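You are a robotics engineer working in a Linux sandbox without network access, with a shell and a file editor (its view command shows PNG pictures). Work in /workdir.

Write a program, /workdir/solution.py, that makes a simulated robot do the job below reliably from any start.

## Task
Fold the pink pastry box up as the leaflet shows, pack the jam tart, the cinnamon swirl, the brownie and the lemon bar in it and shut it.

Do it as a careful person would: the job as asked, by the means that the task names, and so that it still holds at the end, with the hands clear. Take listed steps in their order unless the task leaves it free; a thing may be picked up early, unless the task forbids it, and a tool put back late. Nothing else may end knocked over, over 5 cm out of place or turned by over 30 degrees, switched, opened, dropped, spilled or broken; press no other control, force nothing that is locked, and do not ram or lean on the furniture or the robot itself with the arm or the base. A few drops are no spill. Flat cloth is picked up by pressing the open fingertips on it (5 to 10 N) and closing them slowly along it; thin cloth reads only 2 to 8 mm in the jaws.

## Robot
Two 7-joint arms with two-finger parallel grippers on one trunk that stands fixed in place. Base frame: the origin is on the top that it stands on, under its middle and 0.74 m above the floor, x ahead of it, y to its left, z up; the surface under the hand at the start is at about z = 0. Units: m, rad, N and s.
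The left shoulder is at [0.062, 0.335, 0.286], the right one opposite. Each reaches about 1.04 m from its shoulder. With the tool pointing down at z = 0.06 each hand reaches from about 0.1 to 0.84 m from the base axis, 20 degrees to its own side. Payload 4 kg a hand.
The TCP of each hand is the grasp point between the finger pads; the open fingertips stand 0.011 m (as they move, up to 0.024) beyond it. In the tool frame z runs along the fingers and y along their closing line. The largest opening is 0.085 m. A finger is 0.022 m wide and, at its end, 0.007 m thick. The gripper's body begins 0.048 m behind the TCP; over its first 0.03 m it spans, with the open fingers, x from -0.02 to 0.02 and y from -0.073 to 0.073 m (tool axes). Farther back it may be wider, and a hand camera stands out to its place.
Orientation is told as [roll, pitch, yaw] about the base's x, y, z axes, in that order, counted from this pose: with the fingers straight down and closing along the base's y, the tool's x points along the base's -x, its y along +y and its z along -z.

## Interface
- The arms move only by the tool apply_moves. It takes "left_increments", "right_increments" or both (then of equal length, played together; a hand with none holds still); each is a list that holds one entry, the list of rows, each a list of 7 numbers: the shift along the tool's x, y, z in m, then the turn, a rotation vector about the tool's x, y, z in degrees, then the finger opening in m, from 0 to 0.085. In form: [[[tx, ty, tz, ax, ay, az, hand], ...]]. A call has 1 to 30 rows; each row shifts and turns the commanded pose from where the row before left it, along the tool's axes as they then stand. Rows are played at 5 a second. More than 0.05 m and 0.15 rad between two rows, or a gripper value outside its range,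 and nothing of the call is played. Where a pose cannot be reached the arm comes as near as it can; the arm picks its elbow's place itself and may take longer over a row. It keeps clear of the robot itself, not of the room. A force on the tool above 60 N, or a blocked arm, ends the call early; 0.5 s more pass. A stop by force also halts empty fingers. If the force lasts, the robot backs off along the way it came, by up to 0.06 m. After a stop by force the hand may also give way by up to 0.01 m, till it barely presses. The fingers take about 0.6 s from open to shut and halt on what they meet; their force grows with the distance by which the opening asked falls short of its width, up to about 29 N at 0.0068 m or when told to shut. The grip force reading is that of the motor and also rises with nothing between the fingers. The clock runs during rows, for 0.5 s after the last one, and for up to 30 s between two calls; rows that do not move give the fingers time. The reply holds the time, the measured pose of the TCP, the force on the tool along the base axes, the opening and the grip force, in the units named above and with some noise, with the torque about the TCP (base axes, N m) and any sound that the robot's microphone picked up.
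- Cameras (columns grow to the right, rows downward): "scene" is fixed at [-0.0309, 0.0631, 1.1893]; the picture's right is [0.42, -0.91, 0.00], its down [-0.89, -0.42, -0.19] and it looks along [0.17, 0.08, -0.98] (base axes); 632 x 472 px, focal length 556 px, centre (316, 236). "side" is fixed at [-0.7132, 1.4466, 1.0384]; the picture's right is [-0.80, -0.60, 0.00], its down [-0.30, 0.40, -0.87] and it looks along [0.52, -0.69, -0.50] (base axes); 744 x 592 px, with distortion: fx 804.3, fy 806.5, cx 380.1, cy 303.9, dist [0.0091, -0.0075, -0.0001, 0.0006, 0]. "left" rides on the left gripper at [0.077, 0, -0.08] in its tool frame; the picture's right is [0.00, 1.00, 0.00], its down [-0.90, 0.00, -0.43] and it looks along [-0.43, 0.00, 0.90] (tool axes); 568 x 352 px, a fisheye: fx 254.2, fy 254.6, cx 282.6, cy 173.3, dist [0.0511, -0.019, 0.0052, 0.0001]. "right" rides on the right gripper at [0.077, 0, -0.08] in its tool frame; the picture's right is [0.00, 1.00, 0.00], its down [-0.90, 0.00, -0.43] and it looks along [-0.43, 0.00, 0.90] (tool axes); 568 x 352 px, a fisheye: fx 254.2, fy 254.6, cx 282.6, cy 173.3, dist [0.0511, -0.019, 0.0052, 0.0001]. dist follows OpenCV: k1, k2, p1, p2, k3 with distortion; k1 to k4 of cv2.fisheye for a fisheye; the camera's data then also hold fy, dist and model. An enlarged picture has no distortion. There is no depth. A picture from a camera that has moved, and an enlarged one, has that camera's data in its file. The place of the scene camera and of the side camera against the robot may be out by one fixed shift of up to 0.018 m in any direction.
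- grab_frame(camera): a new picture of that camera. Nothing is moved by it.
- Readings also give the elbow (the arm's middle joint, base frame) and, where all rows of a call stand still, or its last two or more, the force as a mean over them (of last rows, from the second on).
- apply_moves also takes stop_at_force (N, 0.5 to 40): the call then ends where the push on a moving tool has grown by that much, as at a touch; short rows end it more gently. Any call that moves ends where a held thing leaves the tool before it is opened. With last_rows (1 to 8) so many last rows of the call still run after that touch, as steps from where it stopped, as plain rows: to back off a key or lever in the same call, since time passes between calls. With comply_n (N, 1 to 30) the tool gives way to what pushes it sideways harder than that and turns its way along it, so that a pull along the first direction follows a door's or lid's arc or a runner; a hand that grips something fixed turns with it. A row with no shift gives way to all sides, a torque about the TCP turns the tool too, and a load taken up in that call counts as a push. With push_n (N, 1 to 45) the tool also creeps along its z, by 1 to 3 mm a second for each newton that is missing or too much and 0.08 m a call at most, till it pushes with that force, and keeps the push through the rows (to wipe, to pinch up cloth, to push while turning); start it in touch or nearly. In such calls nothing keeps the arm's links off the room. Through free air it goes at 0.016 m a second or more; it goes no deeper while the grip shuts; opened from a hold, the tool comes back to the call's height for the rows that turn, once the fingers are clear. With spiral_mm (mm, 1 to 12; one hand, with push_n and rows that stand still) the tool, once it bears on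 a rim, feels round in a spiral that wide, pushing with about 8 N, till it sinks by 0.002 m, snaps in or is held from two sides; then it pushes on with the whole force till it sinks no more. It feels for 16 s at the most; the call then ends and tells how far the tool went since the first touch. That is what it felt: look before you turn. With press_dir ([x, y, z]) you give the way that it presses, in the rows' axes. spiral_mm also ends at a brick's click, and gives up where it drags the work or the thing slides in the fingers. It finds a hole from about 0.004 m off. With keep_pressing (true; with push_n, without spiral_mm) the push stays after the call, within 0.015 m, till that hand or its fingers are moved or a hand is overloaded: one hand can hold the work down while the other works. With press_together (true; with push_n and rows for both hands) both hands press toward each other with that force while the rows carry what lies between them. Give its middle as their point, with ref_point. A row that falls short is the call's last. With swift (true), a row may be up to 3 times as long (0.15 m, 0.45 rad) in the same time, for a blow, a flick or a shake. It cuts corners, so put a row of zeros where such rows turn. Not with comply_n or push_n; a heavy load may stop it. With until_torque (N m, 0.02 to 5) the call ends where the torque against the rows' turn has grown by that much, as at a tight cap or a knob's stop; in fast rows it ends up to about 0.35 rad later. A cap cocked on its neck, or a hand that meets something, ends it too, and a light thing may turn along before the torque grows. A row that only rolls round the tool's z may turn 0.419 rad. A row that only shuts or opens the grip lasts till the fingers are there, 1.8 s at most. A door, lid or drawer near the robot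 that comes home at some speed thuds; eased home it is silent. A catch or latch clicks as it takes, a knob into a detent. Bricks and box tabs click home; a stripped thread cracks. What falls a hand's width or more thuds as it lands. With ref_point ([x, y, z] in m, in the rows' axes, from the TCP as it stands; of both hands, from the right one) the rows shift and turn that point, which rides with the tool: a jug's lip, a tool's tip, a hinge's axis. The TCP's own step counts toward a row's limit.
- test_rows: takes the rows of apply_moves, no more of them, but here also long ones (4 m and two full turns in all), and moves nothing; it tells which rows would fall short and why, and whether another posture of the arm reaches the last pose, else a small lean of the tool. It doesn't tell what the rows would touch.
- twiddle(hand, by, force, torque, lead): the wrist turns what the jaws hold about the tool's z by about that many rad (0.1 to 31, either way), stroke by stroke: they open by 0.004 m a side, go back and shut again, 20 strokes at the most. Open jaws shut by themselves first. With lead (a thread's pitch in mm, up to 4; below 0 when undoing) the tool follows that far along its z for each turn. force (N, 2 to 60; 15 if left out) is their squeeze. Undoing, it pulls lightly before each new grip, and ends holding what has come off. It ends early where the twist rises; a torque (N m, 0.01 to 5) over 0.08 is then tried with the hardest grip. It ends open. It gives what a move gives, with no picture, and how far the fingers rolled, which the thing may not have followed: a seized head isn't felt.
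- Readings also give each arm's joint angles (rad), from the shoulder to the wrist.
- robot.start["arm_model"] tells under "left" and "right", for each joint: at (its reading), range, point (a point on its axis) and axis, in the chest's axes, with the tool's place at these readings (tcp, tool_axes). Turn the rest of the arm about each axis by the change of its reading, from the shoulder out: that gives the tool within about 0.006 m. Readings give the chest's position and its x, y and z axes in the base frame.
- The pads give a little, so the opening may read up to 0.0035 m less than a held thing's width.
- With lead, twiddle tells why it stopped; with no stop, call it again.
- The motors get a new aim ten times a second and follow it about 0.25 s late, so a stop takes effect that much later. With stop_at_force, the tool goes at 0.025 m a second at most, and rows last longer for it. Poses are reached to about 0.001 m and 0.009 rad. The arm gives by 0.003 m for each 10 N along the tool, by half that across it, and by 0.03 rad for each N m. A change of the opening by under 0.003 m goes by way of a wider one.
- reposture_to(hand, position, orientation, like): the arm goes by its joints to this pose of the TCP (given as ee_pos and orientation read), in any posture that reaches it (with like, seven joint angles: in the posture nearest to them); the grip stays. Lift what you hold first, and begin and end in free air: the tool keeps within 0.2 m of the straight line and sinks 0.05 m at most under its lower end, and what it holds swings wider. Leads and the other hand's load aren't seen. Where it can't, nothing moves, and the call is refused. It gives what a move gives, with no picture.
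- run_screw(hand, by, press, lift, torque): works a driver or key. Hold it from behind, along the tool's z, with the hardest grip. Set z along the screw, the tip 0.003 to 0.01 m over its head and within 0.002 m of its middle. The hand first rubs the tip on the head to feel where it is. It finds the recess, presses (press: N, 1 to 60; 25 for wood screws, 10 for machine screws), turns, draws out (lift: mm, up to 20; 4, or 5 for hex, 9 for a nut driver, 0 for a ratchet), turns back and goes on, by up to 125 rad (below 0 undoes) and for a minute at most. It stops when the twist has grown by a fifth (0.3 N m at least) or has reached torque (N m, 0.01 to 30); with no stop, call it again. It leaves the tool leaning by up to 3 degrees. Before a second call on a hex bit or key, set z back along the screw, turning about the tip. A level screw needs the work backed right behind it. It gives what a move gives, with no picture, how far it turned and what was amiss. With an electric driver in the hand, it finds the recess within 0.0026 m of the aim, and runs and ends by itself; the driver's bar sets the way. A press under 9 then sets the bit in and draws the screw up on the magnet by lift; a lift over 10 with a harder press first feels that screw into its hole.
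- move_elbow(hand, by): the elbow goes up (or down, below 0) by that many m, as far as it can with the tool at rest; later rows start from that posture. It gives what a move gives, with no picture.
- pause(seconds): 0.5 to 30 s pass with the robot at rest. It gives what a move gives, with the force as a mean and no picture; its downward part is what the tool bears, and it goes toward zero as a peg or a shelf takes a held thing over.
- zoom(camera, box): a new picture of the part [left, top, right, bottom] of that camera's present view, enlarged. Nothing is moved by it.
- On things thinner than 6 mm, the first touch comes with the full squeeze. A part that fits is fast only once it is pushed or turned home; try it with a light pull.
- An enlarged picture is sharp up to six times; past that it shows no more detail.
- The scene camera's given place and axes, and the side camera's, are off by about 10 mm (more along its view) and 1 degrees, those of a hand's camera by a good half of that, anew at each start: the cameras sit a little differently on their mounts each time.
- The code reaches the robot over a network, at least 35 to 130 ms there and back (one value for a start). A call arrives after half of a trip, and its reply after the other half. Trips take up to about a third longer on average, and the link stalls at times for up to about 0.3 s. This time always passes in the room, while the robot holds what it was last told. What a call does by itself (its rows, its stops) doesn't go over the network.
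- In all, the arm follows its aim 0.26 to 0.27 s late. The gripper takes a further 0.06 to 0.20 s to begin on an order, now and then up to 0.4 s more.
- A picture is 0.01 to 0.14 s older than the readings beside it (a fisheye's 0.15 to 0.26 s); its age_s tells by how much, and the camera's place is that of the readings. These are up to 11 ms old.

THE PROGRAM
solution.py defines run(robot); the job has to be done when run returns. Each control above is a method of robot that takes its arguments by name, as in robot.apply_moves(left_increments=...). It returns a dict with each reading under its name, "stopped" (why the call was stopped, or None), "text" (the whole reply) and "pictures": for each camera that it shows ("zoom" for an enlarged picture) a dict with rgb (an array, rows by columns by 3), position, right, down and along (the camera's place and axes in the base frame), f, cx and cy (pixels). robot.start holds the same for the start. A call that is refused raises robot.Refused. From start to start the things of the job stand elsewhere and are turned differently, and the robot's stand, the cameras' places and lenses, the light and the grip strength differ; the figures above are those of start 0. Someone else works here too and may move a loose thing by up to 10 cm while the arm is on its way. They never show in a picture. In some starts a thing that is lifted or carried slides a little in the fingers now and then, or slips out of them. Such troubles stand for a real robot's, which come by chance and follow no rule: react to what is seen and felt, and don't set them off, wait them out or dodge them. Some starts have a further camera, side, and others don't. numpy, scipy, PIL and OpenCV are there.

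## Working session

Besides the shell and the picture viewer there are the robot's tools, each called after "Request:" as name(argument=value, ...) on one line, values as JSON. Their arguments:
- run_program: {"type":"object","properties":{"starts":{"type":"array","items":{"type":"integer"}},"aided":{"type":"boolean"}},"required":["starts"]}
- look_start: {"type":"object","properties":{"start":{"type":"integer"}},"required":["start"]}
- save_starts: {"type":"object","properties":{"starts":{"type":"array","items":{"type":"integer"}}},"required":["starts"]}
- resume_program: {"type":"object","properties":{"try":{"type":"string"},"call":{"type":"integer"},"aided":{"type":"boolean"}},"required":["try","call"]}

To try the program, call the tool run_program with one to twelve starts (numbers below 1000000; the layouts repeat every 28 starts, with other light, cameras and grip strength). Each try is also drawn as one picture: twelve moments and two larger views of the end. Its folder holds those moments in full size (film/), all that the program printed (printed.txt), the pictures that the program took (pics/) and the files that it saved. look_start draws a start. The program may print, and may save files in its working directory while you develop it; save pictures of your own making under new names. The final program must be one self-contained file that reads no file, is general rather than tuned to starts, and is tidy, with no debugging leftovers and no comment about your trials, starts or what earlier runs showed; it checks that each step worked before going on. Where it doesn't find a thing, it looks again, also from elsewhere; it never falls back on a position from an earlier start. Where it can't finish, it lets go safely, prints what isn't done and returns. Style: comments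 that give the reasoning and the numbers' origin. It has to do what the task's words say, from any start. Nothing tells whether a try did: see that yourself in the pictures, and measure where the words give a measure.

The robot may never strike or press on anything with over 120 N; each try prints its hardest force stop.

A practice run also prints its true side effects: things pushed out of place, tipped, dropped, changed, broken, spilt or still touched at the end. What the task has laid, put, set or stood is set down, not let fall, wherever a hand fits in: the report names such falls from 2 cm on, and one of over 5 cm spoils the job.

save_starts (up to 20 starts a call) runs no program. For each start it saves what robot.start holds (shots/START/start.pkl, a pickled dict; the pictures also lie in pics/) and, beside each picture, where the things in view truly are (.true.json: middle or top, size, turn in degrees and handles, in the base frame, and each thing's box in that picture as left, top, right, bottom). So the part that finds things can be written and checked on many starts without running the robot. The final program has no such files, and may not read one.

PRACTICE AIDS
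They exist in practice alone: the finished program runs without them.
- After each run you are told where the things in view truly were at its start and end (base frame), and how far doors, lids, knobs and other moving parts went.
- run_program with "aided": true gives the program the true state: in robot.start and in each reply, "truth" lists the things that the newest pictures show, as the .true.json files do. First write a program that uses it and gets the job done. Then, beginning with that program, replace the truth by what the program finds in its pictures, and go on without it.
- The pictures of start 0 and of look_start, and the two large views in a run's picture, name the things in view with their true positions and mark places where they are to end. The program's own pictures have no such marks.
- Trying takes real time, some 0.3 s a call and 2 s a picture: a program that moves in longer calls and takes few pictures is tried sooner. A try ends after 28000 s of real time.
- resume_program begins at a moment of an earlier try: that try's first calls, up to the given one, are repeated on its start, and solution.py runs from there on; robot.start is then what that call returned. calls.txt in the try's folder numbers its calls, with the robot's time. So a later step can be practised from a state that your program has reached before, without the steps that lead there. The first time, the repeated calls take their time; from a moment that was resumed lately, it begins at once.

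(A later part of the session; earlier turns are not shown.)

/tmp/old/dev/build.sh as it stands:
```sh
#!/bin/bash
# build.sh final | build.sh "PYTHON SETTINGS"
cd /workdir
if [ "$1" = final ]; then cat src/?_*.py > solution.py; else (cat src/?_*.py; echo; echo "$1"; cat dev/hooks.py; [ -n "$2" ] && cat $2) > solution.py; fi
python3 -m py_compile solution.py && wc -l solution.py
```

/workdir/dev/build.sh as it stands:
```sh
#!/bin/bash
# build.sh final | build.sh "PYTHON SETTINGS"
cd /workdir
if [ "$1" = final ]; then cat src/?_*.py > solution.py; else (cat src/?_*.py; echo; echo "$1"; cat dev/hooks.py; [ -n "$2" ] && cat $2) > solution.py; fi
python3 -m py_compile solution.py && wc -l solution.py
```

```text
truly, at the start (base frame, m): pink pastry box middle [0.307, -0.23, 0.001], turned -84.0 degrees; jam tart middle [0.229, -0.588, 0.017], turned 118.0 degrees; pink pastry box inside top [0.308, -0.23, 0.002], turned -84.0 degrees; cinnamon swirl middle [0.186, -0.516, 0.017], turned 158.0 degrees; brownie middle [0.145, -0.631, 0.017], turned 126.0 degrees; lemon bar middle [0.104, -0.559, 0.017], turned 38.0 degrees; pink pastry box left lid wing middle [0.483, -0.113, 0.001], turned to 0.0 degrees (shut 90.0, open 0.0); pink pastry box left back ear middle [0.388, -0.113, 0.001], turned to 0.0 degrees (shut 90.0, open 0.0); pink pastry box lid middle [0.49, -0.21, 0.001], turned to 0.0 degrees (shut 90.0, open 0.0); serving slate middle [0.167, -0.574, 0.004], turned 118.0 degrees; pink pastry box back wall middle [0.4, -0.22, 0.001], turned to -0.0 degrees (shut 90.0, open 0.0); pink pastry box left side middle [0.295, -0.123, 0.001], turned to -0.0 degrees (shut 90.0, open 0.0); pink pastry box lid flap middle [0.576, -0.201, 0.001], turned to 0.0 degrees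 (shut 90.0, open 0.0); pink pastry box right lid wing middle [0.504, -0.308, 0.001], turned to 0.0 degrees (shut 90.0, open 0.0); pink pastry box right back ear middle [0.411, -0.327, 0.001], turned to 0.0 degrees (shut 90.0, open 0.0); pink pastry box left front ear middle [0.202, -0.133, 0.001], turned to -0.0 degrees (shut 90.0, open 0.0)
truly, at the end (base frame, m): pink pastry box middle [0.252, -0.079, 0.001], turned -122.0 degrees; jam tart middle [0.256, -0.126, 0.011], turned -136.0 degrees; pink pastry box inside top [0.253, -0.08, 0.002], turned -122.0 degrees; cinnamon swirl middle [0.295, -0.078, 0.011], turned 16.0 degrees; brownie middle [0.263, -0.039, 0.011], turned -139.0 degrees; lemon bar middle [0.232, -0.086, 0.011], turned -136.0 degrees; pink pastry box wall top middle [0.197, -0.045, 0.055], turned to 89.4 degrees (shut 90.0, open 0.0); pink pastry box front wall middle [0.195, -0.043, 0.028], turned to 89.5 degrees (shut 90.0, open 0.0); pink pastry box lid flap middle [0.202, -0.048, 0.031], turned to 87.2 degrees (shut 90.0, open 0.0); pink pastry box inner wall middle [0.199, -0.046, 0.028], turned to 89.9 degrees (shut 90.0, open 0.0); pink pastry box lid middle [0.257, -0.082, 0.054], turned to 92.7 degrees (shut 90.0, open 0.0); pink pastry box right front ear middle [0.169, -0.088, 0.028], turned to 89.6 degrees (shut 90.0, open 0.0); pink pastry box right lid wing middle [0.213, -0.146, 0.034], turned to 91.5 degrees (shut 90.0, open 0.0); pink pastry box right side middle [0.209, -0.148, 0.028], turned to 89.9 degrees (shut 90.0, open 0.0); pink pastry box right back ear middle [0.279, -0.158, 0.028], turned to 89.8 degrees (shut 90.0, open 0.0); pink pastry box left lid wing middle [0.295, -0.015, 0.034], turned to 91.3 degrees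 (shut 90.0, open 0.0)
truly, parts that move: pink pastry box left lid wing turns from 90 (shut) to 0 (open) degrees: 0 at the start, 0 to 155.3 on the way, 91.3 at the end; pink pastry box left back ear turns from 90 (shut) to 0 (open) degrees: 0 at the start, -12.8 to 155.9 on the way, 89.8 at the end; pink pastry box lid turns from 90 (shut) to 0 (open) degrees: 0 at the start, -0.6 to 92.8 on the way, 92.7 at the end; pink pastry box back wall turns from 90 (shut) to 0 (open) degrees: -0 at the start, -0.1 to 90.5 on the way, 87.8 at the end; pink pastry box left side turns from 90 (shut) to 0 (open) degrees: -0 at the start, -0 to 144.1 on the way, 89.5 at the end; pink pastry box lid flap turns from 90 (shut) to 0 (open) degrees: 0 at the start, -2 to 117.2 on the way, 87.2 at the end; pink pastry box right lid wing turns from 90 (shut) to 0 (open) degrees: 0 at the start, 0 to 154.3 on the way, 91.5 at the end; pink pastry box right back ear turns from 90 (shut) to 0 (open) degrees: 0 at the start, -17.5 to 153.2 on the way, 89.8 at the end
The box is folded, packed and shut.

start 306: the program ran to its end; ended at 1348 s after 598 calls; force stops 0; side effects: none; picture: runs/067_start306/film.png
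truly, at the start (base frame, m): pink pastry box middle [0.168, 0.149, 0.001], turned 47.0 degrees; jam tart middle [0.257, -0.283, 0.017], turned 18.0 degrees; pink pastry box inside top [0.167, 0.15, 0.002], turned 47.0 degrees; cinnamon swirl middle [0.336, -0.254, 0.017], turned 58.0 degrees; brownie middle [0.231, -0.193, 0.017], turned 26.0 degrees; lemon bar middle [0.309, -0.166, 0.017], turned -62.0 degrees; serving slate middle [0.283, -0.225, 0.004], turned 18.0 degrees; pastry box leaflet middle [0.44, 0.361, 0.133], turned -83.0 degrees; pink pastry box right front ear middle [0.31, 0.165, 0.001], turned to -0.0 degrees (shut 90.0, open 0.0); pink pastry box inner wall middle [0.28, 0.046, 0.001], turned to -0.0 degrees (shut 90.0, open 0.0); pink pastry box wall top middle [0.259, 0.066, 0.001], turned to -0.0 degrees (shut 90.0, open 0.0); pink pastry box front wall middle [0.237, 0.086, 0.001], turned to -0.0 degrees (shut 90.0, open 0.0)
truly, at the end (base frame, m): pink pastry box middle [0.17, 0.093, 0.001], turned -113.0 degrees; pink pastry box inside top [0.171, 0.092, 0.002], turned -113.0 degrees; cinnamon swirl middle [0.211, 0.1, 0.011], turned -114.0 degrees; brownie middle [0.175, 0.133, 0.011], turned 52.0 degrees; lemon bar middle [0.147, 0.076, 0.011], turned 53.0 degrees; pink pastry box wall top middle [0.11, 0.119, 0.055], turned to 88.0 degrees (shut 90.0, open 0.0); pink pastry box lid flap middle [0.116, 0.116, 0.031], turned to 87.3 degrees (shut 90.0, open 0.0); pink pastry box front wall middle [0.108, 0.12, 0.028], turned to 89.5 degrees (shut 90.0, open 0.0); pink pastry box inner wall middle [0.113, 0.118, 0.029], turned to 91.3 degrees (shut 90.0, open 0.0); pink pastry box lid middle [0.175, 0.091, 0.055], turned to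 92.5 degrees (shut 90.0, open 0.0); pink pastry box right front ear middle [0.09, 0.071, 0.028], turned to 89.6 degrees (shut 90.0, open 0.0); pink pastry box left front ear middle [0.131, 0.166, 0.028], turned to 89.6 degrees (shut 90.0, open 0.0); pink pastry box left lid wing middle [0.203, 0.162, 0.034], turned to 91.5 degrees (shut 90.0, open 0.0); pink pastry box left side middle [0.202, 0.167, 0.028], turned to 90.0 degrees (shut 90.0, open 0.0); pink pastry box left back ear middle [0.251, 0.115, 0.028], turned to 89.5 degrees (shut 90.0, open 0.0); pink pastry box back wall middle [0.233, 0.066, 0.028], turned to 87.8 degrees (shut 90.0, open 0.0)
truly, parts that move: pink pastry box right front ear turns from 90 (shut) to 0 (open) degrees: -0 at the start, -13.3 to 143 on the way, 89.6 at the end; pink pastry box inner wall turns from 90 (shut) to 0 (open) degrees: -0 at the start, -0 to 105.1 on the way, 91.3 at the end; pink pastry box wall top turns from 90 (shut) to 0 (open) degrees: -0 at the start, -0.1 to 100 on the way, 88 at the end; pink pastry box front wall turns from 90 (shut) to 0 (open) degrees: -0 at the start, -0.1 to 91.3 on the way, 89.5 at the end; pink pastry box right side turns from 90 (shut) to 0 (open) degrees: -0 at the start, -0 to 144.3 on the way, 89.4 at the end; pink pastry box left front ear turns from 90 (shut) to 0 (open) degrees: -0 at the start, -8.6 to 138.7 on the way, 89.6 at the end; pink pastry box left side turns from 90 (shut) to 0 (open) degrees: -0 at the start, -0 to 142 on the way, 90 at the end; pink pastry box back wall turns from 90 (shut) to 0 (open) degrees: -0 at the start, -0.3 to 90.5 on the way, 87.8 at the end
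While trying to pack the pastries: the jam tart is not between the fingers.
The box is folded, packed and shut.

start 284: the program ran to its end; ended at 1210 s after 566 calls; force stops 0; side effects: none; picture: runs/067_start284/film.png
truly, at the start (base frame, m): pink pastry box middle [0.197, 0.054, 0.001], turned -91.0 degrees; jam tart middle [0.215, -0.234, 0.017], turned -68.0 degrees; pink pastry box inside top [0.198, 0.054, 0.002], turned -91.0 degrees; cinnamon swirl middle [0.25, -0.31, 0.017], turned -28.0 degrees; brownie middle [0.302, -0.2, 0.017], turned -60.0 degrees; lemon bar middle [0.336, -0.276, 0.017], turned -148.0 degrees; pink pastry box right lid wing middle [0.384, -0.047, 0.001], turned to 0.0 degrees (shut 90.0, open 0.0); pink pastry box lid flap middle [0.468, 0.05, 0.001], turned to 0.0 degrees (shut 90.0, open 0.0); pink pastry box lid middle [0.382, 0.051, 0.001], turned to 0.0 degrees (shut 90.0, open 0.0); pink pastry box right back ear middle [0.289, -0.055, 0.001], turned to 0.0 degrees (shut 90.0, open 0.0); pink pastry box back wall middle [0.291, 0.053, 0.001], turned to -0.0 degrees (shut 90.0, open 0.0); pink pastry box left lid wing middle [0.386, 0.149, 0.001], turned to 0.0 degrees (shut 90.0, open 0.0); serving slate middle [0.275, -0.255, 0.004], turned -68.0 degrees; pink pastry box right side middle [0.196, -0.054, 0.001], turned to -0.0 degrees (shut 90.0, open 0.0); pink pastry box left back ear middle [0.292, 0.16, 0.001], turned to 0.0 degrees (shut 90.0, open 0.0); pink pastry box right front ear middle [0.102, -0.053, 0.001], turned to -0.0 degrees (shut 90.0, open 0.0)
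truly, at the end (base frame, m): pink pastry box middle [0.172, 0.12, 0.001], turned -102.0 degrees; jam tart middle [0.191, 0.078, 0.011], turned -41.0 degrees; pink pastry box inside top [0.173, 0.12, 0.002], turned -102.0 degrees; cinnamon swirl middle [0.214, 0.134, 0.011], turned 50.0 degrees; brownie middle [0.172, 0.162, 0.011], turned 64.0 degrees; lemon bar middle [0.153, 0.106, 0.011], turned -117.0 degrees; pink pastry box wall top middle [0.108, 0.134, 0.055], turned to 88.6 degrees (shut 90.0, open 0.0); pink pastry box lid flap middle [0.115, 0.133, 0.031], turned to 87.4 degrees (shut 90.0, open 0.0); pink pastry box front wall middle [0.106, 0.135, 0.028], turned to 89.5 degrees (shut 90.0, open 0.0); pink pastry box lid middle [0.177, 0.119, 0.055], turned to 92.5 degrees (shut 90.0, open 0.0); pink pastry box inner wall middle [0.111, 0.134, 0.029], turned to 90.7 degrees (shut 90.0, open 0.0); pink pastry box right front ear middle [0.098, 0.084, 0.028], turned to 89.6 degrees (shut 90.0, open 0.0); pink pastry box left front ear middle [0.12, 0.185, 0.028], turned to 89.6 degrees (shut 90.0, open 0.0); pink pastry box back wall middle [0.239, 0.106, 0.028], turned to 87.9 degrees (shut 90.0, open 0.0); pink pastry box left back ear middle [0.246, 0.158, 0.028], turned to 90.1 degrees (shut 90.0, open 0.0); pink pastry box left lid wing middle [0.19, 0.195, 0.034], turned to 91.5 degrees (shut 90.0, open 0.0)
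truly, parts that move: pink pastry box right lid wing turns from 90 (shut) to 0 (open) degrees: 0 at the start, 0 to 154.3 on the way, 91.4 at the end; pink pastry box lid flap turns from 90 (shut) to 0 (open) degrees: 0 at the start, -2.3 to 119.6 on the way, 87.4 at the end; pink pastry box lid turns from 90 (shut) to 0 (open) degrees: 0 at the start, -0.7 to 92.6 on the way, 92.5 at the end; pink pastry box right back ear turns from 90 (shut) to 0 (open) degrees: 0 at the start, -14.6 to 159 on the way, 91.5 at the end; pink pastry box back wall turns from 90 (shut) to 0 (open) degrees: -0 at the start, -0.7 to 90.5 on the way, 87.9 at the end; pink pastry box left lid wing turns from 90 (shut) to 0 (open) degrees: 0 at the start, 0 to 154.8 on the way, 91.5 at the end; pink pastry box right side turns from 90 (shut) to 0 (open) degrees: -0 at the start, -0 to 145 on the way, 90 at the end; pink pastry box left back ear turns from 90 (shut) to 0 (open) degrees: 0 at the start, -13.8 to 154.9 on the way, 90.1 at the end
The box is folded, packed and shut.

start 289: the program ran to its end; ended at 1603 s after 710 calls; force stops 0; side effects: none; picture: runs/067_start289/film.png
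truly, at the start (base frame, m): pink pastry box middle [0.163, 0.117, 0.001], turned -107.0 degrees; jam tart middle [0.219, -0.152, 0.017], turned 82.0 degrees; pink pastry box inside top [0.164, 0.117, 0.002], turned -107.0 degrees; cinnamon swirl middle [0.227, -0.068, 0.019], turned 122.0 degrees; brownie middle [0.127, -0.137, 0.018], turned 90.0 degrees; lemon bar middle [0.136, -0.055, 0.019], turned 2.0 degrees; pink pastry box lid middle [0.34, 0.063, 0.001], turned to 0.0 degrees (shut 90.0, open 0.0); pink pastry box lid flap middle [0.422, 0.038, 0.001], turned to -0.0 degrees (shut 90.0, open 0.0); pink pastry box left lid wing middle [0.372, 0.156, 0.001], turned to 0.0 degrees (shut 90.0, open 0.0); pink pastry box back wall middle [0.253, 0.09, 0.001], turned to 0.0 degrees (shut 90.0, open 0.0); pink pastry box right lid wing middle [0.314, -0.032, 0.001], turned to -0.0 degrees (shut 90.0, open 0.0); pink pastry box left back ear middle [0.284, 0.193, 0.001], turned to 0.0 degrees (shut 90.0, open 0.0); pink pastry box right back ear middle [0.221, -0.013, 0.001], turned to 0.0 degrees (shut 90.0, open 0.0); pink pastry box left side middle [0.195, 0.221, 0.001], turned to -0.0 degrees (shut 90.0, open 0.0); pink pastry box right side middle [0.131, 0.014, 0.001], turned to -0.1 degrees (shut 90.0, open 0.0); serving slate middle [0.178, -0.104, 0.005], turned 82.0 degrees
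truly, at the end (base frame, m): pink pastry box middle [0.383, 0.03, 0.001], turned -172.0 degrees; jam tart middle [0.349, -0.006, 0.011], turned 137.0 degrees; pink pastry box inside top [0.383, 0.029, 0.002], turned -172.0 degrees; cinnamon swirl middle [0.406, 0.001, 0.011], turned -131.0 degrees; brownie middle [0.43, 0.045, 0.011], turned -6.0 degrees; lemon bar middle [0.359, 0.045, 0.011], turned -7.0 degrees; pink pastry box lid flap middle [0.399, -0.089, 0.165], turned to 73.1 degrees (shut 90.0, open 0.0); pink pastry box left lid wing middle [0.475, -0.066, 0.099], turned to 87.6 degrees (shut 90.0, open 0.0); pink pastry box lid middle [0.399, -0.095, 0.091], turned to 46.4 degrees (shut 90.0, open 0.0); pink pastry box right lid wing middle [0.318, -0.087, 0.099], turned to 83.9 degrees (shut 90.0, open 0.0); pink pastry box wall top middle [0.374, 0.094, 0.055], turned to 91.7 degrees (shut 90.0, open 0.0); pink pastry box left side middle [0.463, 0.041, 0.028], turned to 89.6 degrees (shut 90.0, open 0.0); pink pastry box inner wall middle [0.375, 0.092, 0.028], turned to 87.5 degrees (shut 90.0, open 0.0); pink pastry box left back ear middle [0.443, -0.028, 0.028], turned to 89.6 degrees (shut 90.0, open 0.0); pink pastry box front wall middle [0.374, 0.097, 0.028], turned to 89.5 degrees (shut 90.0, open 0.0); pink pastry box right back ear middle [0.339, -0.039, 0.028], turned to 93.5 degrees (shut 90.0, open 0.0)
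truly, parts that move: pink pastry box lid turns from 90 (shut) to 0 (open) degrees: 0 at the start, -0.8 to 82.8 on the way, 46.4 at the end; pink pastry box lid flap turns from 90 (shut) to 0 (open) degrees: -0 at the start, -1.9 to 125.8 on the way, 73.1 at the end; pink pastry box left lid wing turns from 90 (shut) to 0 (open) degrees: 0 at the start, 0 to 152.3 on the way, 87.6 at the end; pink pastry box back wall turns from 90 (shut) to 0 (open) degrees: 0 at the start, -0.5 to 90.6 on the way, 24.1 at the end; pink pastry box right lid wing turns from 90 (shut) to 0 (open) degrees: -0 at the start, -0.3 to 153 on the way, 83.9 at the end; pink pastry box left back ear turns from 90 (shut) to 0 (open) degrees: 0 at the start, -14.6 to 152.3 on the way, 89.6 at the end; pink pastry box right back ear turns from 90 (shut) to 0 (open) degrees: 0 at the start, -19 to 157.6 on the way, 93.5 at the end; pink pastry box left side turns from 90 (shut) to 0 (open) degrees: -0 at the start, -0 to 144.9 on the way, 89.6 at the end
While trying to shut the lid: the lid stands at only 43 degrees.
While trying to shut the lid: the right hand met something.
While trying to shut the lid: the right hand met something.
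While trying to shut the lid: the left hand met something.
While trying to shut the lid: the box is not as it was.
While trying to shut the lid: the box is not in sight.
Not done: shut the lid.

start 286: the program ran to its end; ended at 1288 s after 596 calls; force stops 0; side effects: none; picture: runs/067_start286/film.png
truly, at the start (base frame, m): pink pastry box middle [0.214, -0.008, 0.001], turned -92.0 degrees; jam tart middle [0.354, -0.252, 0.018], turned 130.0 degrees; pink pastry box inside top [0.215, -0.008, 0.002], turned -92.0 degrees; cinnamon swirl middle [0.297, -0.191, 0.019], turned 170.0 degrees; brownie middle [0.28, -0.311, 0.018], turned 138.0 degrees; lemon bar middle [0.226, -0.249, 0.018], turned 50.0 degrees; pink pastry box lid flap middle [0.485, -0.02, 0.001], turned to 0.0 degrees (shut 90.0, open 0.0); pink pastry box right lid wing middle [0.398, -0.114, 0.001], turned to -0.0 degrees (shut 90.0, open 0.0); pink pastry box lid middle [0.399, -0.016, 0.001], turned to 0.0 degrees (shut 90.0, open 0.0); pink pastry box right back ear middle [0.303, -0.12, 0.001], turned to -0.0 degrees (shut 90.0, open 0.0); pink pastry box back wall middle [0.308, -0.012, 0.001], turned to 0.0 degrees (shut 90.0, open 0.0); pink pastry box left lid wing middle [0.406, 0.082, 0.001], turned to 0.0 degrees (shut 90.0, open 0.0); pink pastry box left back ear middle [0.312, 0.096, 0.001], turned to 0.0 degrees (shut 90.0, open 0.0); serving slate middle [0.29, -0.251, 0.005], turned 130.0 degrees; pink pastry box right side middle [0.21, -0.116, 0.001], turned to -0.1 degrees (shut 90.0, open 0.0); pink pastry box left side middle [0.219, 0.1, 0.001], turned to -0.0 degrees (shut 90.0, open 0.0)
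truly, at the end (base frame, m): pink pastry box middle [0.515, -0.02, 0.001], turned 178.0 degrees; jam tart middle [0.479, -0.043, 0.011], turned -91.0 degrees; pink pastry box inside top [0.515, -0.021, 0.002], turned 178.0 degrees; cinnamon swirl middle [0.534, -0.051, 0.011], turned -95.0 degrees; brownie middle [0.561, -0.01, 0.011], turned -18.0 degrees; lemon bar middle [0.497, -0.003, 0.011], turned -17.0 degrees; pink pastry box wall top middle [0.518, 0.045, 0.055], turned to 88.5 degrees (shut 90.0, open 0.0); pink pastry box lid flap middle [0.518, 0.039, 0.031], turned to 87.4 degrees (shut 90.0, open 0.0); pink pastry box front wall middle [0.518, 0.048, 0.028], turned to 89.5 degrees (shut 90.0, open 0.0); pink pastry box inner wall middle [0.518, 0.043, 0.029], turned to 90.7 degrees (shut 90.0, open 0.0); pink pastry box right front ear middle [0.466, 0.047, 0.028], turned to 89.6 degrees (shut 90.0, open 0.0); pink pastry box left front ear middle [0.569, 0.043, 0.028], turned to 89.6 degrees (shut 90.0, open 0.0); pink pastry box lid middle [0.515, -0.025, 0.055], turned to 92.5 degrees (shut 90.0, open 0.0); pink pastry box right lid wing middle [0.438, -0.019, 0.034], turned to 92.3 degrees (shut 90.0, open 0.0); pink pastry box left lid wing middle [0.592, -0.025, 0.034], turned to 91.7 degrees (shut 90.0, open 0.0); pink pastry box right side middle [0.434, -0.016, 0.028], turned to 89.8 degrees (shut 90.0, open 0.0)
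truly, parts that move: pink pastry box lid flap turns from 90 (shut) to 0 (open) degrees: 0 at the start, -1.5 to 118.4 on the way, 87.4 at the end; pink pastry box right lid wing turns from 90 (shut) to 0 (open) degrees: -0 at the start, -0 to 155.9 on the way, 92.3 at the end; pink pastry box lid turns from 90 (shut) to 0 (open) degrees: 0 at the start, -0.7 to 92.7 on the way, 92.5 at the end; pink pastry box right back ear turns from 90 (shut) to 0 (open) degrees: -0 at the start, -11.7 to 152.3 on the way, 89.5 at the end; pink pastry box back wall turns from 90 (shut) to 0 (open) degrees: 0 at the start, -0.2 to 90.5 on the way, 87.8 at the end; pink pastry box left lid wing turns from 90 (shut) to 0 (open) degrees: 0 at the start, 0 to 155.2 on the way, 91.7 at the end; pink pastry box left back ear turns from 90 (shut) to 0 (open) degrees: 0 at the start, -12.2 to 149.8 on the way, 89.5 at the end; pink pastry box right side turns from 90 (shut) to 0 (open) degrees: -0.1 at the start, -0.1 to 143.5 on the way, 89.8 at the end
While trying to free the blank: the slate still lies on the blank.
While trying to pack the pastries: the pastry has slipped out of the right hand.
The box is folded, packed and shut.

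start 290: the program ran to its end; ended at 1358 s after 612 calls; force stops 0; side effects: none; picture: runs/067_start290/film.png
truly, at the start (base frame, m): pink pastry box middle [0.136, 0.159, 0.001], turned -127.0 degrees; jam tart middle [0.176, -0.207, 0.017], turned 88.0 degrees; pink pastry box inside top [0.137, 0.159, 0.002], turned -127.0 degrees; cinnamon swirl middle [0.175, -0.123, 0.017], turned 128.0 degrees; brownie middle [0.082, -0.201, 0.017], turned 96.0 degrees; lemon bar middle [0.084, -0.118, 0.017], turned 8.0 degrees; pink pastry box lid flap middle [0.352, -0.004, 0.001], turned to 0.0 degrees (shut 90.0, open 0.0); pink pastry box lid middle [0.283, 0.048, 0.001], turned to 0.0 degrees (shut 90.0, open 0.0); pink pastry box left lid wing middle [0.345, 0.125, 0.001], turned to 0.0 degrees (shut 90.0, open 0.0); pink pastry box right lid wing middle [0.227, -0.032, 0.001], turned to 0.0 degrees (shut 90.0, open 0.0); pink pastry box back wall middle [0.211, 0.103, 0.001], turned to -0.0 degrees (shut 90.0, open 0.0); pink pastry box left back ear middle [0.275, 0.189, 0.001], turned to 0.0 degrees (shut 90.0, open 0.0); pink pastry box right back ear middle [0.146, 0.017, 0.001], turned to 0.0 degrees (shut 90.0, open 0.0); pink pastry box left side middle [0.201, 0.246, 0.001], turned to -0.0 degrees (shut 90.0, open 0.0); serving slate middle [0.13, -0.163, 0.004], turned 88.0 degrees; pink pastry box right side middle [0.071, 0.073, 0.001], turned to -0.0 degrees (shut 90.0, open 0.0)
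truly, at the end (base frame, m): pink pastry box middle [0.408, 0.068, 0.001], turned -177.0 degrees; jam tart middle [0.376, 0.039, 0.011], turned 180.0 degrees; pink pastry box inside top [0.408, 0.067, 0.002], turned -177.0 degrees; cinnamon swirl middle [0.432, 0.035, 0.011], turned -128.0 degrees; brownie middle [0.45, 0.085, 0.011], turned 168.0 degrees; lemon bar middle [0.393, 0.083, 0.011], turned -10.0 degrees; pink pastry box wall top middle [0.404, 0.133, 0.055], turned to 89.2 degrees (shut 90.0, open 0.0); pink pastry box lid flap middle [0.405, 0.127, 0.031], turned to 87.4 degrees (shut 90.0, open 0.0); pink pastry box front wall middle [0.404, 0.135, 0.028], turned to 89.5 degrees (shut 90.0, open 0.0); pink pastry box inner wall middle [0.404, 0.13, 0.028], turned to 90.1 degrees (shut 90.0, open 0.0); pink pastry box right front ear middle [0.353, 0.13, 0.028], turned to 89.6 degrees (shut 90.0, open 0.0); pink pastry box left front ear middle [0.456, 0.136, 0.028], turned to 89.6 degrees (shut 90.0, open 0.0); pink pastry box lid middle [0.408, 0.062, 0.055], turned to 92.5 degrees (shut 90.0, open 0.0); pink pastry box right lid wing middle [0.331, 0.061, 0.034], turned to 89.7 degrees (shut 90.0, open 0.0); pink pastry box right side middle [0.327, 0.063, 0.028], turned to 90.1 degrees (shut 90.0, open 0.0); pink pastry box right back ear middle [0.36, 0.0, 0.028], turned to 89.5 degrees (shut 90.0, open 0.0)
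truly, parts that move: pink pastry box lid flap turns from 90 (shut) to 0 (open) degrees: 0 at the start, -2.6 to 119 on the way, 87.4 at the end; pink pastry box lid turns from 90 (shut) to 0 (open) degrees: 0 at the start, -0.7 to 92.5 on the way, 92.5 at the end; pink pastry box left lid wing turns from 90 (shut) to 0 (open) degrees: 0 at the start, 0 to 152.3 on the way, 89.6 at the end; pink pastry box right lid wing turns from 90 (shut) to 0 (open) degrees: 0 at the start, 0 to 152.3 on the way, 89.7 at the end; pink pastry box back wall turns from 90 (shut) to 0 (open) degrees: -0 at the start, -0.1 to 90.5 on the way, 87.8 at the end; pink pastry box left back ear turns from 90 (shut) to 0 (open) degrees: 0 at the start, -14.7 to 149.8 on the way, 89.5 at the end; pink pastry box right back ear turns from 90 (shut) to 0 (open) degrees: 0 at the start, -8.2 to 154 on the way, 89.5 at the end; pink pastry box left side turns from 90 (shut) to 0 (open) degrees: -0 at the start, -0 to 145 on the way, 89.9 at the end
The box is folded, packed and shut.

start 295: the program ran to its end; ended at 1260 s after 577 calls; force stops 0; side effects: none; picture: runs/067_start295/film.png
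truly, at the start (base frame, m): pink pastry box middle [0.195, 0.016, 0.001], turned -108.0 degrees; jam tart middle [0.317, -0.301, 0.017], turned 68.0 degrees; pink pastry box inside top [0.196, 0.016, 0.002], turned -108.0 degrees; cinnamon swirl middle [0.346, -0.222, 0.019], turned 108.0 degrees; brownie middle [0.231, -0.264, 0.018], turned 76.0 degrees; lemon bar middle [0.261, -0.186, 0.018], turned -12.0 degrees; pink pastry box lid flap middle [0.453, -0.066, 0.001], turned to 0.0 degrees (shut 90.0, open 0.0); pink pastry box lid middle [0.371, -0.04, 0.001], turned to 0.0 degrees (shut 90.0, open 0.0); pink pastry box right lid wing middle [0.345, -0.134, 0.001], turned to 0.0 degrees (shut 90.0, open 0.0); pink pastry box left lid wing middle [0.404, 0.053, 0.001], turned to 0.0 degrees (shut 90.0, open 0.0); pink pastry box back wall middle [0.285, -0.012, 0.001], turned to 0.0 degrees (shut 90.0, open 0.0); pink pastry box right back ear middle [0.252, -0.115, 0.001], turned to -0.0 degrees (shut 90.0, open 0.0); pink pastry box left back ear middle [0.317, 0.091, 0.001], turned to 0.0 degrees (shut 90.0, open 0.0); serving slate middle [0.289, -0.244, 0.005], turned 68.0 degrees; pink pastry box right side middle [0.162, -0.087, 0.001], turned to -0.1 degrees (shut 90.0, open 0.0)
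truly, at the end (base frame, m): pink pastry box middle [0.509, -0.176, 0.001], turned -6.0 degrees; jam tart middle [0.547, -0.153, 0.011], turned -152.0 degrees; pink pastry box inside top [0.509, -0.174, 0.002], turned -6.0 degrees; cinnamon swirl middle [0.49, -0.141, 0.011], turned -158.0 degrees; brownie middle [0.467, -0.183, 0.011], turned 156.0 degrees; pink pastry box wall top middle [0.501, -0.24, 0.055], turned to 90.0 degrees (shut 90.0, open 0.0); pink pastry box front wall middle [0.501, -0.243, 0.028], turned to 89.5 degrees (shut 90.0, open 0.0); pink pastry box lid flap middle [0.502, -0.234, 0.03], turned to 87.0 degrees (shut 90.0, open 0.0); pink pastry box inner wall middle [0.502, -0.238, 0.028], turned to 89.2 degrees (shut 90.0, open 0.0); pink pastry box left front ear middle [0.45, -0.235, 0.028], turned to 89.6 degrees (shut 90.0, open 0.0); pink pastry box right front ear middle [0.553, -0.246, 0.028], turned to 89.6 degrees (shut 90.0, open 0.0); pink pastry box lid middle [0.509, -0.17, 0.054], turned to 92.9 degrees (shut 90.0, open 0.0); pink pastry box left lid wing middle [0.432, -0.165, 0.034], turned to 91.7 degrees (shut 90.0, open 0.0); pink pastry box left side middle [0.428, -0.167, 0.028], turned to 89.8 degrees (shut 90.0, open 0.0); pink pastry box left back ear middle [0.464, -0.105, 0.028], turned to 89.5 degrees (shut 90.0, open 0.0); pink pastry box right lid wing middle [0.586, -0.182, 0.034], turned to 90.9 degrees (shut 90.0, open 0.0)
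truly, parts that move: pink pastry box lid flap turns from 90 (shut) to 0 (open) degrees: 0 at the start, -1.5 to 117.5 on the way, 87 at the end; pink pastry box lid turns from 90 (shut) to 0 (open) degrees: 0 at the start, -0.6 to 92.9 on the way, 92.9 at the end; pink pastry box right lid wing turns from 90 (shut) to 0 (open) degrees: 0 at the start, -0.5 to 153.5 on the way, 90.9 at the end; pink pastry box left lid wing turns from 90 (shut) to 0 (open) degrees: 0 at the start, 0 to 155.8 on the way, 91.7 at the end; pink pastry box back wall turns from 90 (shut) to 0 (open) degrees: 0 at the start, -0.6 to 90.5 on the way, 87.8 at the end; pink pastry box right back ear turns from 90 (shut) to 0 (open) degrees: -0 at the start, -11.8 to 151.7 on the way, 89.5 at the end; pink pastry box left back ear turns from 90 (shut) to 0 (open) degrees: 0 at the start, -13.7 to 153.4 on the way, 89.5 at the end; pink pastry box right side turns from 90 (shut) to 0 (open) degrees: -0.1 at the start, -0.3 to 143.6 on the way, 89.8 at the end
The box is folded, packed and shut.

start 303: the program ran to its end; ended at 1326 s after 598 calls; force stops 0; side effects: none; picture: runs/067_start303/film.png
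truly, at the start (base frame, m): pink pastry box middle [0.216, 0.207, 0.001], turned -114.0 degrees; jam tart middle [0.26, -0.117, 0.017], turned 136.0 degrees; pink pastry box inside top [0.217, 0.207, 0.002], turned -114.0 degrees; cinnamon swirl middle [0.197, -0.061, 0.017], turned 176.0 degrees; brownie middle [0.193, -0.183, 0.017], turned 144.0 degrees; lemon bar middle [0.132, -0.126, 0.017], turned 56.0 degrees; pink pastry box lid flap middle [0.464, 0.098, 0.001], turned to 0.0 degrees (shut 90.0, open 0.0); pink pastry box lid middle [0.385, 0.133, 0.001], turned to 0.0 degrees (shut 90.0, open 0.0); pink pastry box left lid wing middle [0.428, 0.221, 0.001], turned to 0.0 degrees (shut 90.0, open 0.0); pink pastry box right lid wing middle [0.349, 0.042, 0.001], turned to 0.0 degrees (shut 90.0, open 0.0); pink pastry box back wall middle [0.302, 0.169, 0.001], turned to -0.0 degrees (shut 90.0, open 0.0); pink pastry box left back ear middle [0.345, 0.268, 0.001], turned to 0.0 degrees (shut 90.0, open 0.0); pink pastry box right back ear middle [0.258, 0.071, 0.001], turned to 0.0 degrees (shut 90.0, open 0.0); pink pastry box left side middle [0.259, 0.306, 0.001], turned to -0.0 degrees (shut 90.0, open 0.0); pink pastry box right side middle [0.173, 0.108, 0.001], turned to -0.0 degrees (shut 90.0, open 0.0); serving slate middle [0.196, -0.122, 0.004], turned 136.0 degrees
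truly, at the end (base frame, m): pink pastry box middle [0.432, -0.037, 0.001], turned 2.0 degrees; jam tart middle [0.467, -0.007, 0.011], turned -174.0 degrees; pink pastry box inside top [0.432, -0.036, 0.002], turned 2.0 degrees; cinnamon swirl middle [0.408, -0.002, 0.011], turned -82.0 degrees; brownie middle [0.395, -0.051, 0.011], turned 167.0 degrees; lemon bar middle [0.451, -0.05, 0.011], turned -12.0 degrees; pink pastry box wall top middle [0.434, -0.102, 0.055], turned to 90.4 degrees (shut 90.0, open 0.0); pink pastry box front wall middle [0.435, -0.104, 0.028], turned to 89.5 degrees (shut 90.0, open 0.0); pink pastry box lid flap middle [0.434, -0.096, 0.03], turned to 86.8 degrees (shut 90.0, open 0.0); pink pastry box inner wall middle [0.434, -0.099, 0.028], turned to 88.8 degrees (shut 90.0, open 0.0); pink pastry box left front ear middle [0.383, -0.104, 0.028], turned to 89.6 degrees (shut 90.0, open 0.0); pink pastry box right front ear middle [0.486, -0.1, 0.028], turned to 89.6 degrees (shut 90.0, open 0.0); pink pastry box lid middle [0.432, -0.032, 0.054], turned to 93.1 degrees (shut 90.0, open 0.0); pink pastry box left lid wing middle [0.355, -0.037, 0.033], turned to 90.0 degrees (shut 90.0, open 0.0); pink pastry box left side middle [0.352, -0.04, 0.028], turned to 90.6 degrees (shut 90.0, open 0.0); pink pastry box left back ear middle [0.378, 0.026, 0.027], turned to 90.0 degrees (shut 90.0, open 0.0)
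truly, parts that move: pink pastry box lid flap turns from 90 (shut) to 0 (open) degrees: 0 at the start, -2.3 to 113.2 on the way, 86.8 at the end; pink pastry box lid turns from 90 (shut) to 0 (open) degrees: 0 at the start, -1 to 93.1 on the way, 93.1 at the end; pink pastry box left lid wing turns from 90 (shut) to 0 (open) degrees: 0 at the start, 0 to 153.3 on the way, 90 at the end; pink pastry box right lid wing turns from 90 (shut) to 0 (open) degrees: 0 at the start, 0 to 156.4 on the way, 92.7 at the end; pink pastry box back wall turns from 90 (shut) to 0 (open) degrees: -0 at the start, -0.9 to 90.5 on the way, 87.8 at the end; pink pastry box left back ear turns from 90 (shut) to 0 (open) degrees: 0 at the start, -17.1 to 153.5 on the way, 90 at the end; pink pastry box right back ear turns from 90 (shut) to 0 (open) degrees: 0 at the start, -21.7 to 157.2 on the way, 89.7 at the end; pink pastry box left side turns from 90 (shut) to 0 (open) degrees: -0 at the start, -0 to 145.4 on the way, 90.6 at the end
While trying to fold in the front ears: the right arm would fall short.
The box is folded, packed and shut.

start 307: the program ran to its end; ended at 958 s after 493 calls; force stops 0; side effects: none; picture: runs/067_start307/film.png
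truly, at the start (base frame, m): pink pastry box middle [0.17, 0.166, 0.001], turned -131.0 degrees; jam tart middle [0.098, -0.208, 0.017], turned 82.0 degrees; pink pastry box inside top [0.171, 0.165, 0.002], turned -131.0 degrees; cinnamon swirl middle [0.106, -0.125, 0.017], turned 122.0 degrees; brownie middle [0.006, -0.193, 0.017], turned 90.0 degrees; lemon bar middle [0.015, -0.111, 0.017], turned 2.0 degrees; pink pastry box lid flap middle [0.375, -0.012, 0.001], turned to 0.0 degrees (shut 90.0, open 0.0); pink pastry box lid middle [0.31, 0.045, 0.001], turned to 0.0 degrees (shut 90.0, open 0.0); pink pastry box right lid wing middle [0.248, -0.032, 0.001], turned to 0.0 degrees (shut 90.0, open 0.0); pink pastry box left lid wing middle [0.377, 0.117, 0.001], turned to 0.0 degrees (shut 90.0, open 0.0); pink pastry box back wall middle [0.241, 0.104, 0.001], turned to -0.0 degrees (shut 90.0, open 0.0); pink pastry box right back ear middle [0.17, 0.023, 0.001], turned to 0.0 degrees (shut 90.0, open 0.0); pink pastry box left back ear middle [0.311, 0.186, 0.001], turned to 0.0 degrees (shut 90.0, open 0.0); pink pastry box right side middle [0.099, 0.084, 0.001], turned to -0.0 degrees (shut 90.0, open 0.0); pink pastry box left side middle [0.241, 0.247, 0.001], turned to -0.0 degrees (shut 90.0, open 0.0); serving slate middle [0.057, -0.16, 0.004], turned 82.0 degrees
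truly, at the end (base frame, m): pink pastry box middle [0.363, 0.074, 0.001], turned -165.0 degrees; jam tart middle [0.098, -0.208, 0.017], turned 82.0 degrees; pink pastry box inside top [0.363, 0.073, 0.002], turned -165.0 degrees; cinnamon swirl middle [0.106, -0.125, 0.017], turned 122.0 degrees; brownie middle [0.006, -0.193, 0.017], turned 90.0 degrees; lemon bar middle [0.015, -0.111, 0.017], turned 2.0 degrees; pink pastry box inner wall middle [0.343, 0.148, 0.059], turned to 76.0 degrees (shut 90.0, open 0.0); pink pastry box wall top middle [0.336, 0.171, 0.046], turned to 29.3 degrees (shut 90.0, open 0.0); pink pastry box left front ear middle [0.397, 0.153, 0.03], turned to 84.1 degrees (shut 90.0, open 0.0); pink pastry box right front ear middle [0.293, 0.124, 0.03], turned to 85.4 degrees (shut 90.0, open 0.0); pink pastry box front wall middle [0.341, 0.155, 0.022], turned to 51.8 degrees (shut 90.0, open 0.0); pink pastry box right back ear middle [0.307, -0.038, 0.028], turned to -0.3 degrees (shut 90.0, open 0.0); pink pastry box left back ear middle [0.468, 0.005, 0.028], turned to -0.1 degrees (shut 90.0, open 0.0); pink pastry box back wall middle [0.387, -0.017, 0.001], turned to 0.1 degrees (shut 90.0, open 0.0); pink pastry box right side middle [0.283, 0.052, 0.028], turned to 86.1 degrees (shut 90.0, open 0.0); pink pastry box left side middle [0.443, 0.096, 0.028], turned to 85.1 degrees (shut 90.0, open 0.0)
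truly, parts that move: pink pastry box lid flap turns from 90 (shut) to 0 (open) degrees: 0 at the start, 0 to 0 on the way, 0 at the end; pink pastry box lid turns from 90 (shut) to 0 (open) degrees: 0 at the start, -0.3 to 0.2 on the way, -0.3 at the end; pink pastry box right lid wing turns from 90 (shut) to 0 (open) degrees: 0 at the start, 0 to 0.1 on the way, 0.1 at the end; pink pastry box left lid wing turns from 90 (shut) to 0 (open) degrees: 0 at the start, 0 to 0.2 on the way, 0.2 at the end; pink pastry box back wall turns from 90 (shut) to 0 (open) degrees: -0 at the start, -0.7 to 1.7 on the way, 0.1 at the end; pink pastry box right back ear turns from 90 (shut) to 0 (open) degrees: 0 at the start, -14.6 to 0.2 on the way, -0.3 at the end; pink pastry box left back ear turns from 90 (shut) to 0 (open) degrees: 0 at the start, -11.7 to 0.3 on the way, -0.1 at the end; pink pastry box right side turns from 90 (shut) to 0 (open) degrees: -0 at the start, -0 to 145 on the way, 86.1 at the end
While trying to fold in the front ears: the left arm fell short.
While trying to lock the inner wall: the left hand met something.
While trying to lock the inner wall: the left hand met something.
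While trying to lock the inner wall: the left hand met something.
While trying to lock the inner wall: the left hand met something.
While trying to lock the inner wall: the left hand met something.
While trying to lock the inner wall: the left hand met something.
Not done: lock the inner wall; fold in the back ears; get hold of the lid; raise the back wall; fold the lid's wings; fold the lid's flap; square up the wings, if they have given way; pack the pastries; get under the lid; shut the lid.
```

```bash
cd /workdir && ls runs/067_start307 runs/067_start307/pics | head -80 | tr '\n' ' '; echo; sed -n 1,3p runs/067_start307/calls.txt | cut -c1-200; grep -n -E "pause|grab|stop" runs/067_start307/calls.txt | cut -d: -f2- | cut -c1-110 | sed -n 20,95p
```

```text
runs/067_start307: calls.txt film film.png pics printed.txt solution.py  runs/067_start307/pics: 000_left.json 000_left.png 000_right.json 000_right.png 000_scene.json 000_scene.png 000_side.json 000_side.png 005_right.json 005_right.png 007_left.json 007_left.png 010_right.json 010_right.png 012_right.json 012_right.png 015_left.json 015_left.png 017_left.json 017_left.png 030_right.json 030_right.png 044_left.json 044_left.png 053_left.json 053_left.png 054_right.json 054_right.png 059_left.json 059_left.png 060_right.json 060_right.png 085_right.json 085_right.png 091_left.json 091_left.png 099_left.json 099_left.png 104_right.json 104_right.png 105_left.json 105_left.png 110_right.json 110_right.png 111_left.json 111_left.png 132_left.json 132_left.png 139_left.json 139_left.png 140_right.json 140_right.png 144_left.json 144_left.png 145_right.json 145_right.png 158_left.json 158_left.png 163_left.json 163_left.png 171_left.json 171_left.png 179_left.json 179_left.png 180_right.json 180_right.png 184_left.json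 184_left.png 185_right.json 185_right.png 200_right.json 
1 1.6 s apply_moves
2 2.8 s apply_moves
3 5.7 s apply_moves
86 186.5 s grab_frame
99 221.3 s pause
104 230.2 s grab_frame
109 248.8 s grab_frame
110 248.9 s grab_frame
114 255.5 s grab_frame
115 255.6 s grab_frame
120 274.6 s pause
126 286.4 s grab_frame
130 304.2 s grab_frame
137 315.1 s grab_frame
144 333.5 s grab_frame
145 333.6 s grab_frame
149 340.4 s grab_frame
150 340.4 s grab_frame
155 360.4 s pause
163 382.2 s grab_frame
166 394.2 s grab_frame
167 394.3 s grab_frame
171 400.9 s grab_frame
172 400.9 s grab_frame
186 438.9 s pause
189 458.4 s pause
194 464.3 s grab_frame
197 471.1 s grab_frame
198 471.1 s grab_frame
202 477.8 s grab_frame
203 477.8 s grab_frame
237 531.8 s grab_frame
239 535.5 s grab_frame
242 541.1 s grab_frame
243 541.2 s grab_frame
247 547.9 s grab_frame
248 547.9 s grab_frame
281 600.3 s grab_frame
283 604.0 s grab_frame
286 608.5 s grab_frame
287 608.5 s grab_frame
291 615.1 s grab_frame
292 615.1 s grab_frame
325 666.6 s grab_frame
327 669.8 s grab_frame
331 684.9 s grab_frame
338 695.2 s grab_frame
342 705.3 s grab_frame
343 705.4 s grab_frame
347 712.1 s grab_frame
348 712.1 s grab_frame
381 762.5 s grab_frame
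383 765.8 s grab_frame
387 780.3 s grab_frame
394 790.2 s grab_frame
399 802.0 s grab_frame
400 802.0 s grab_frame
404 808.6 s grab_frame
405 808.6 s grab_frame
438 860.4 s grab_frame
441 866.0 s grab_frame
444 880.7 s grab_frame
451 891.1 s grab_frame
455 900.8 s grab_frame
456 900.8 s grab_frame
460 907.4 s grab_frame
461 907.5 s grab_frame
```

View /workdir/runs/067_start307/film.png

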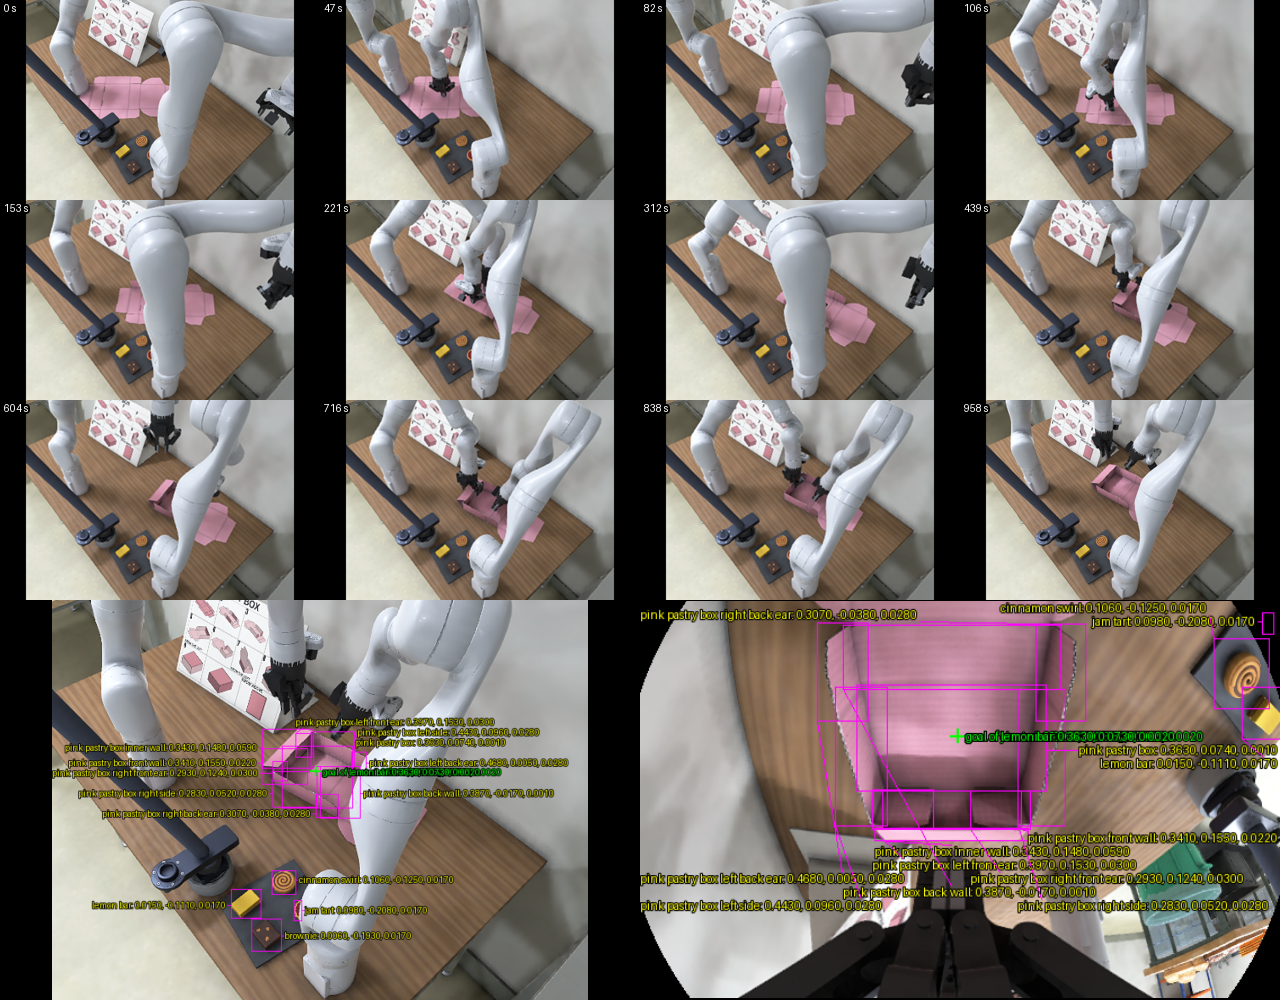

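```bash
cd /workdir && cat dev/probe_state.py; dev/build.sh "TRIES=2"
```

```text
import numpy as np
def run(robot):
    s = robot.start
    print({k: s[k] for k in s if k.endswith(("ee_pos", "force", "orientation")) or k == "stopped"})
    for c in ("side", "scene", "left", "right"):
        try:
            r = robot.grab_frame(camera=c)
        except robot.Refused:
            continue
        if c == "scene":
            for t in r.get("truth", []):
                print(t["name"].replace("pink pastry box", "b"), t.get("centre"), t.get("now"), t.get("yaw"), t.get("tilt"))
2415 solution.py
```

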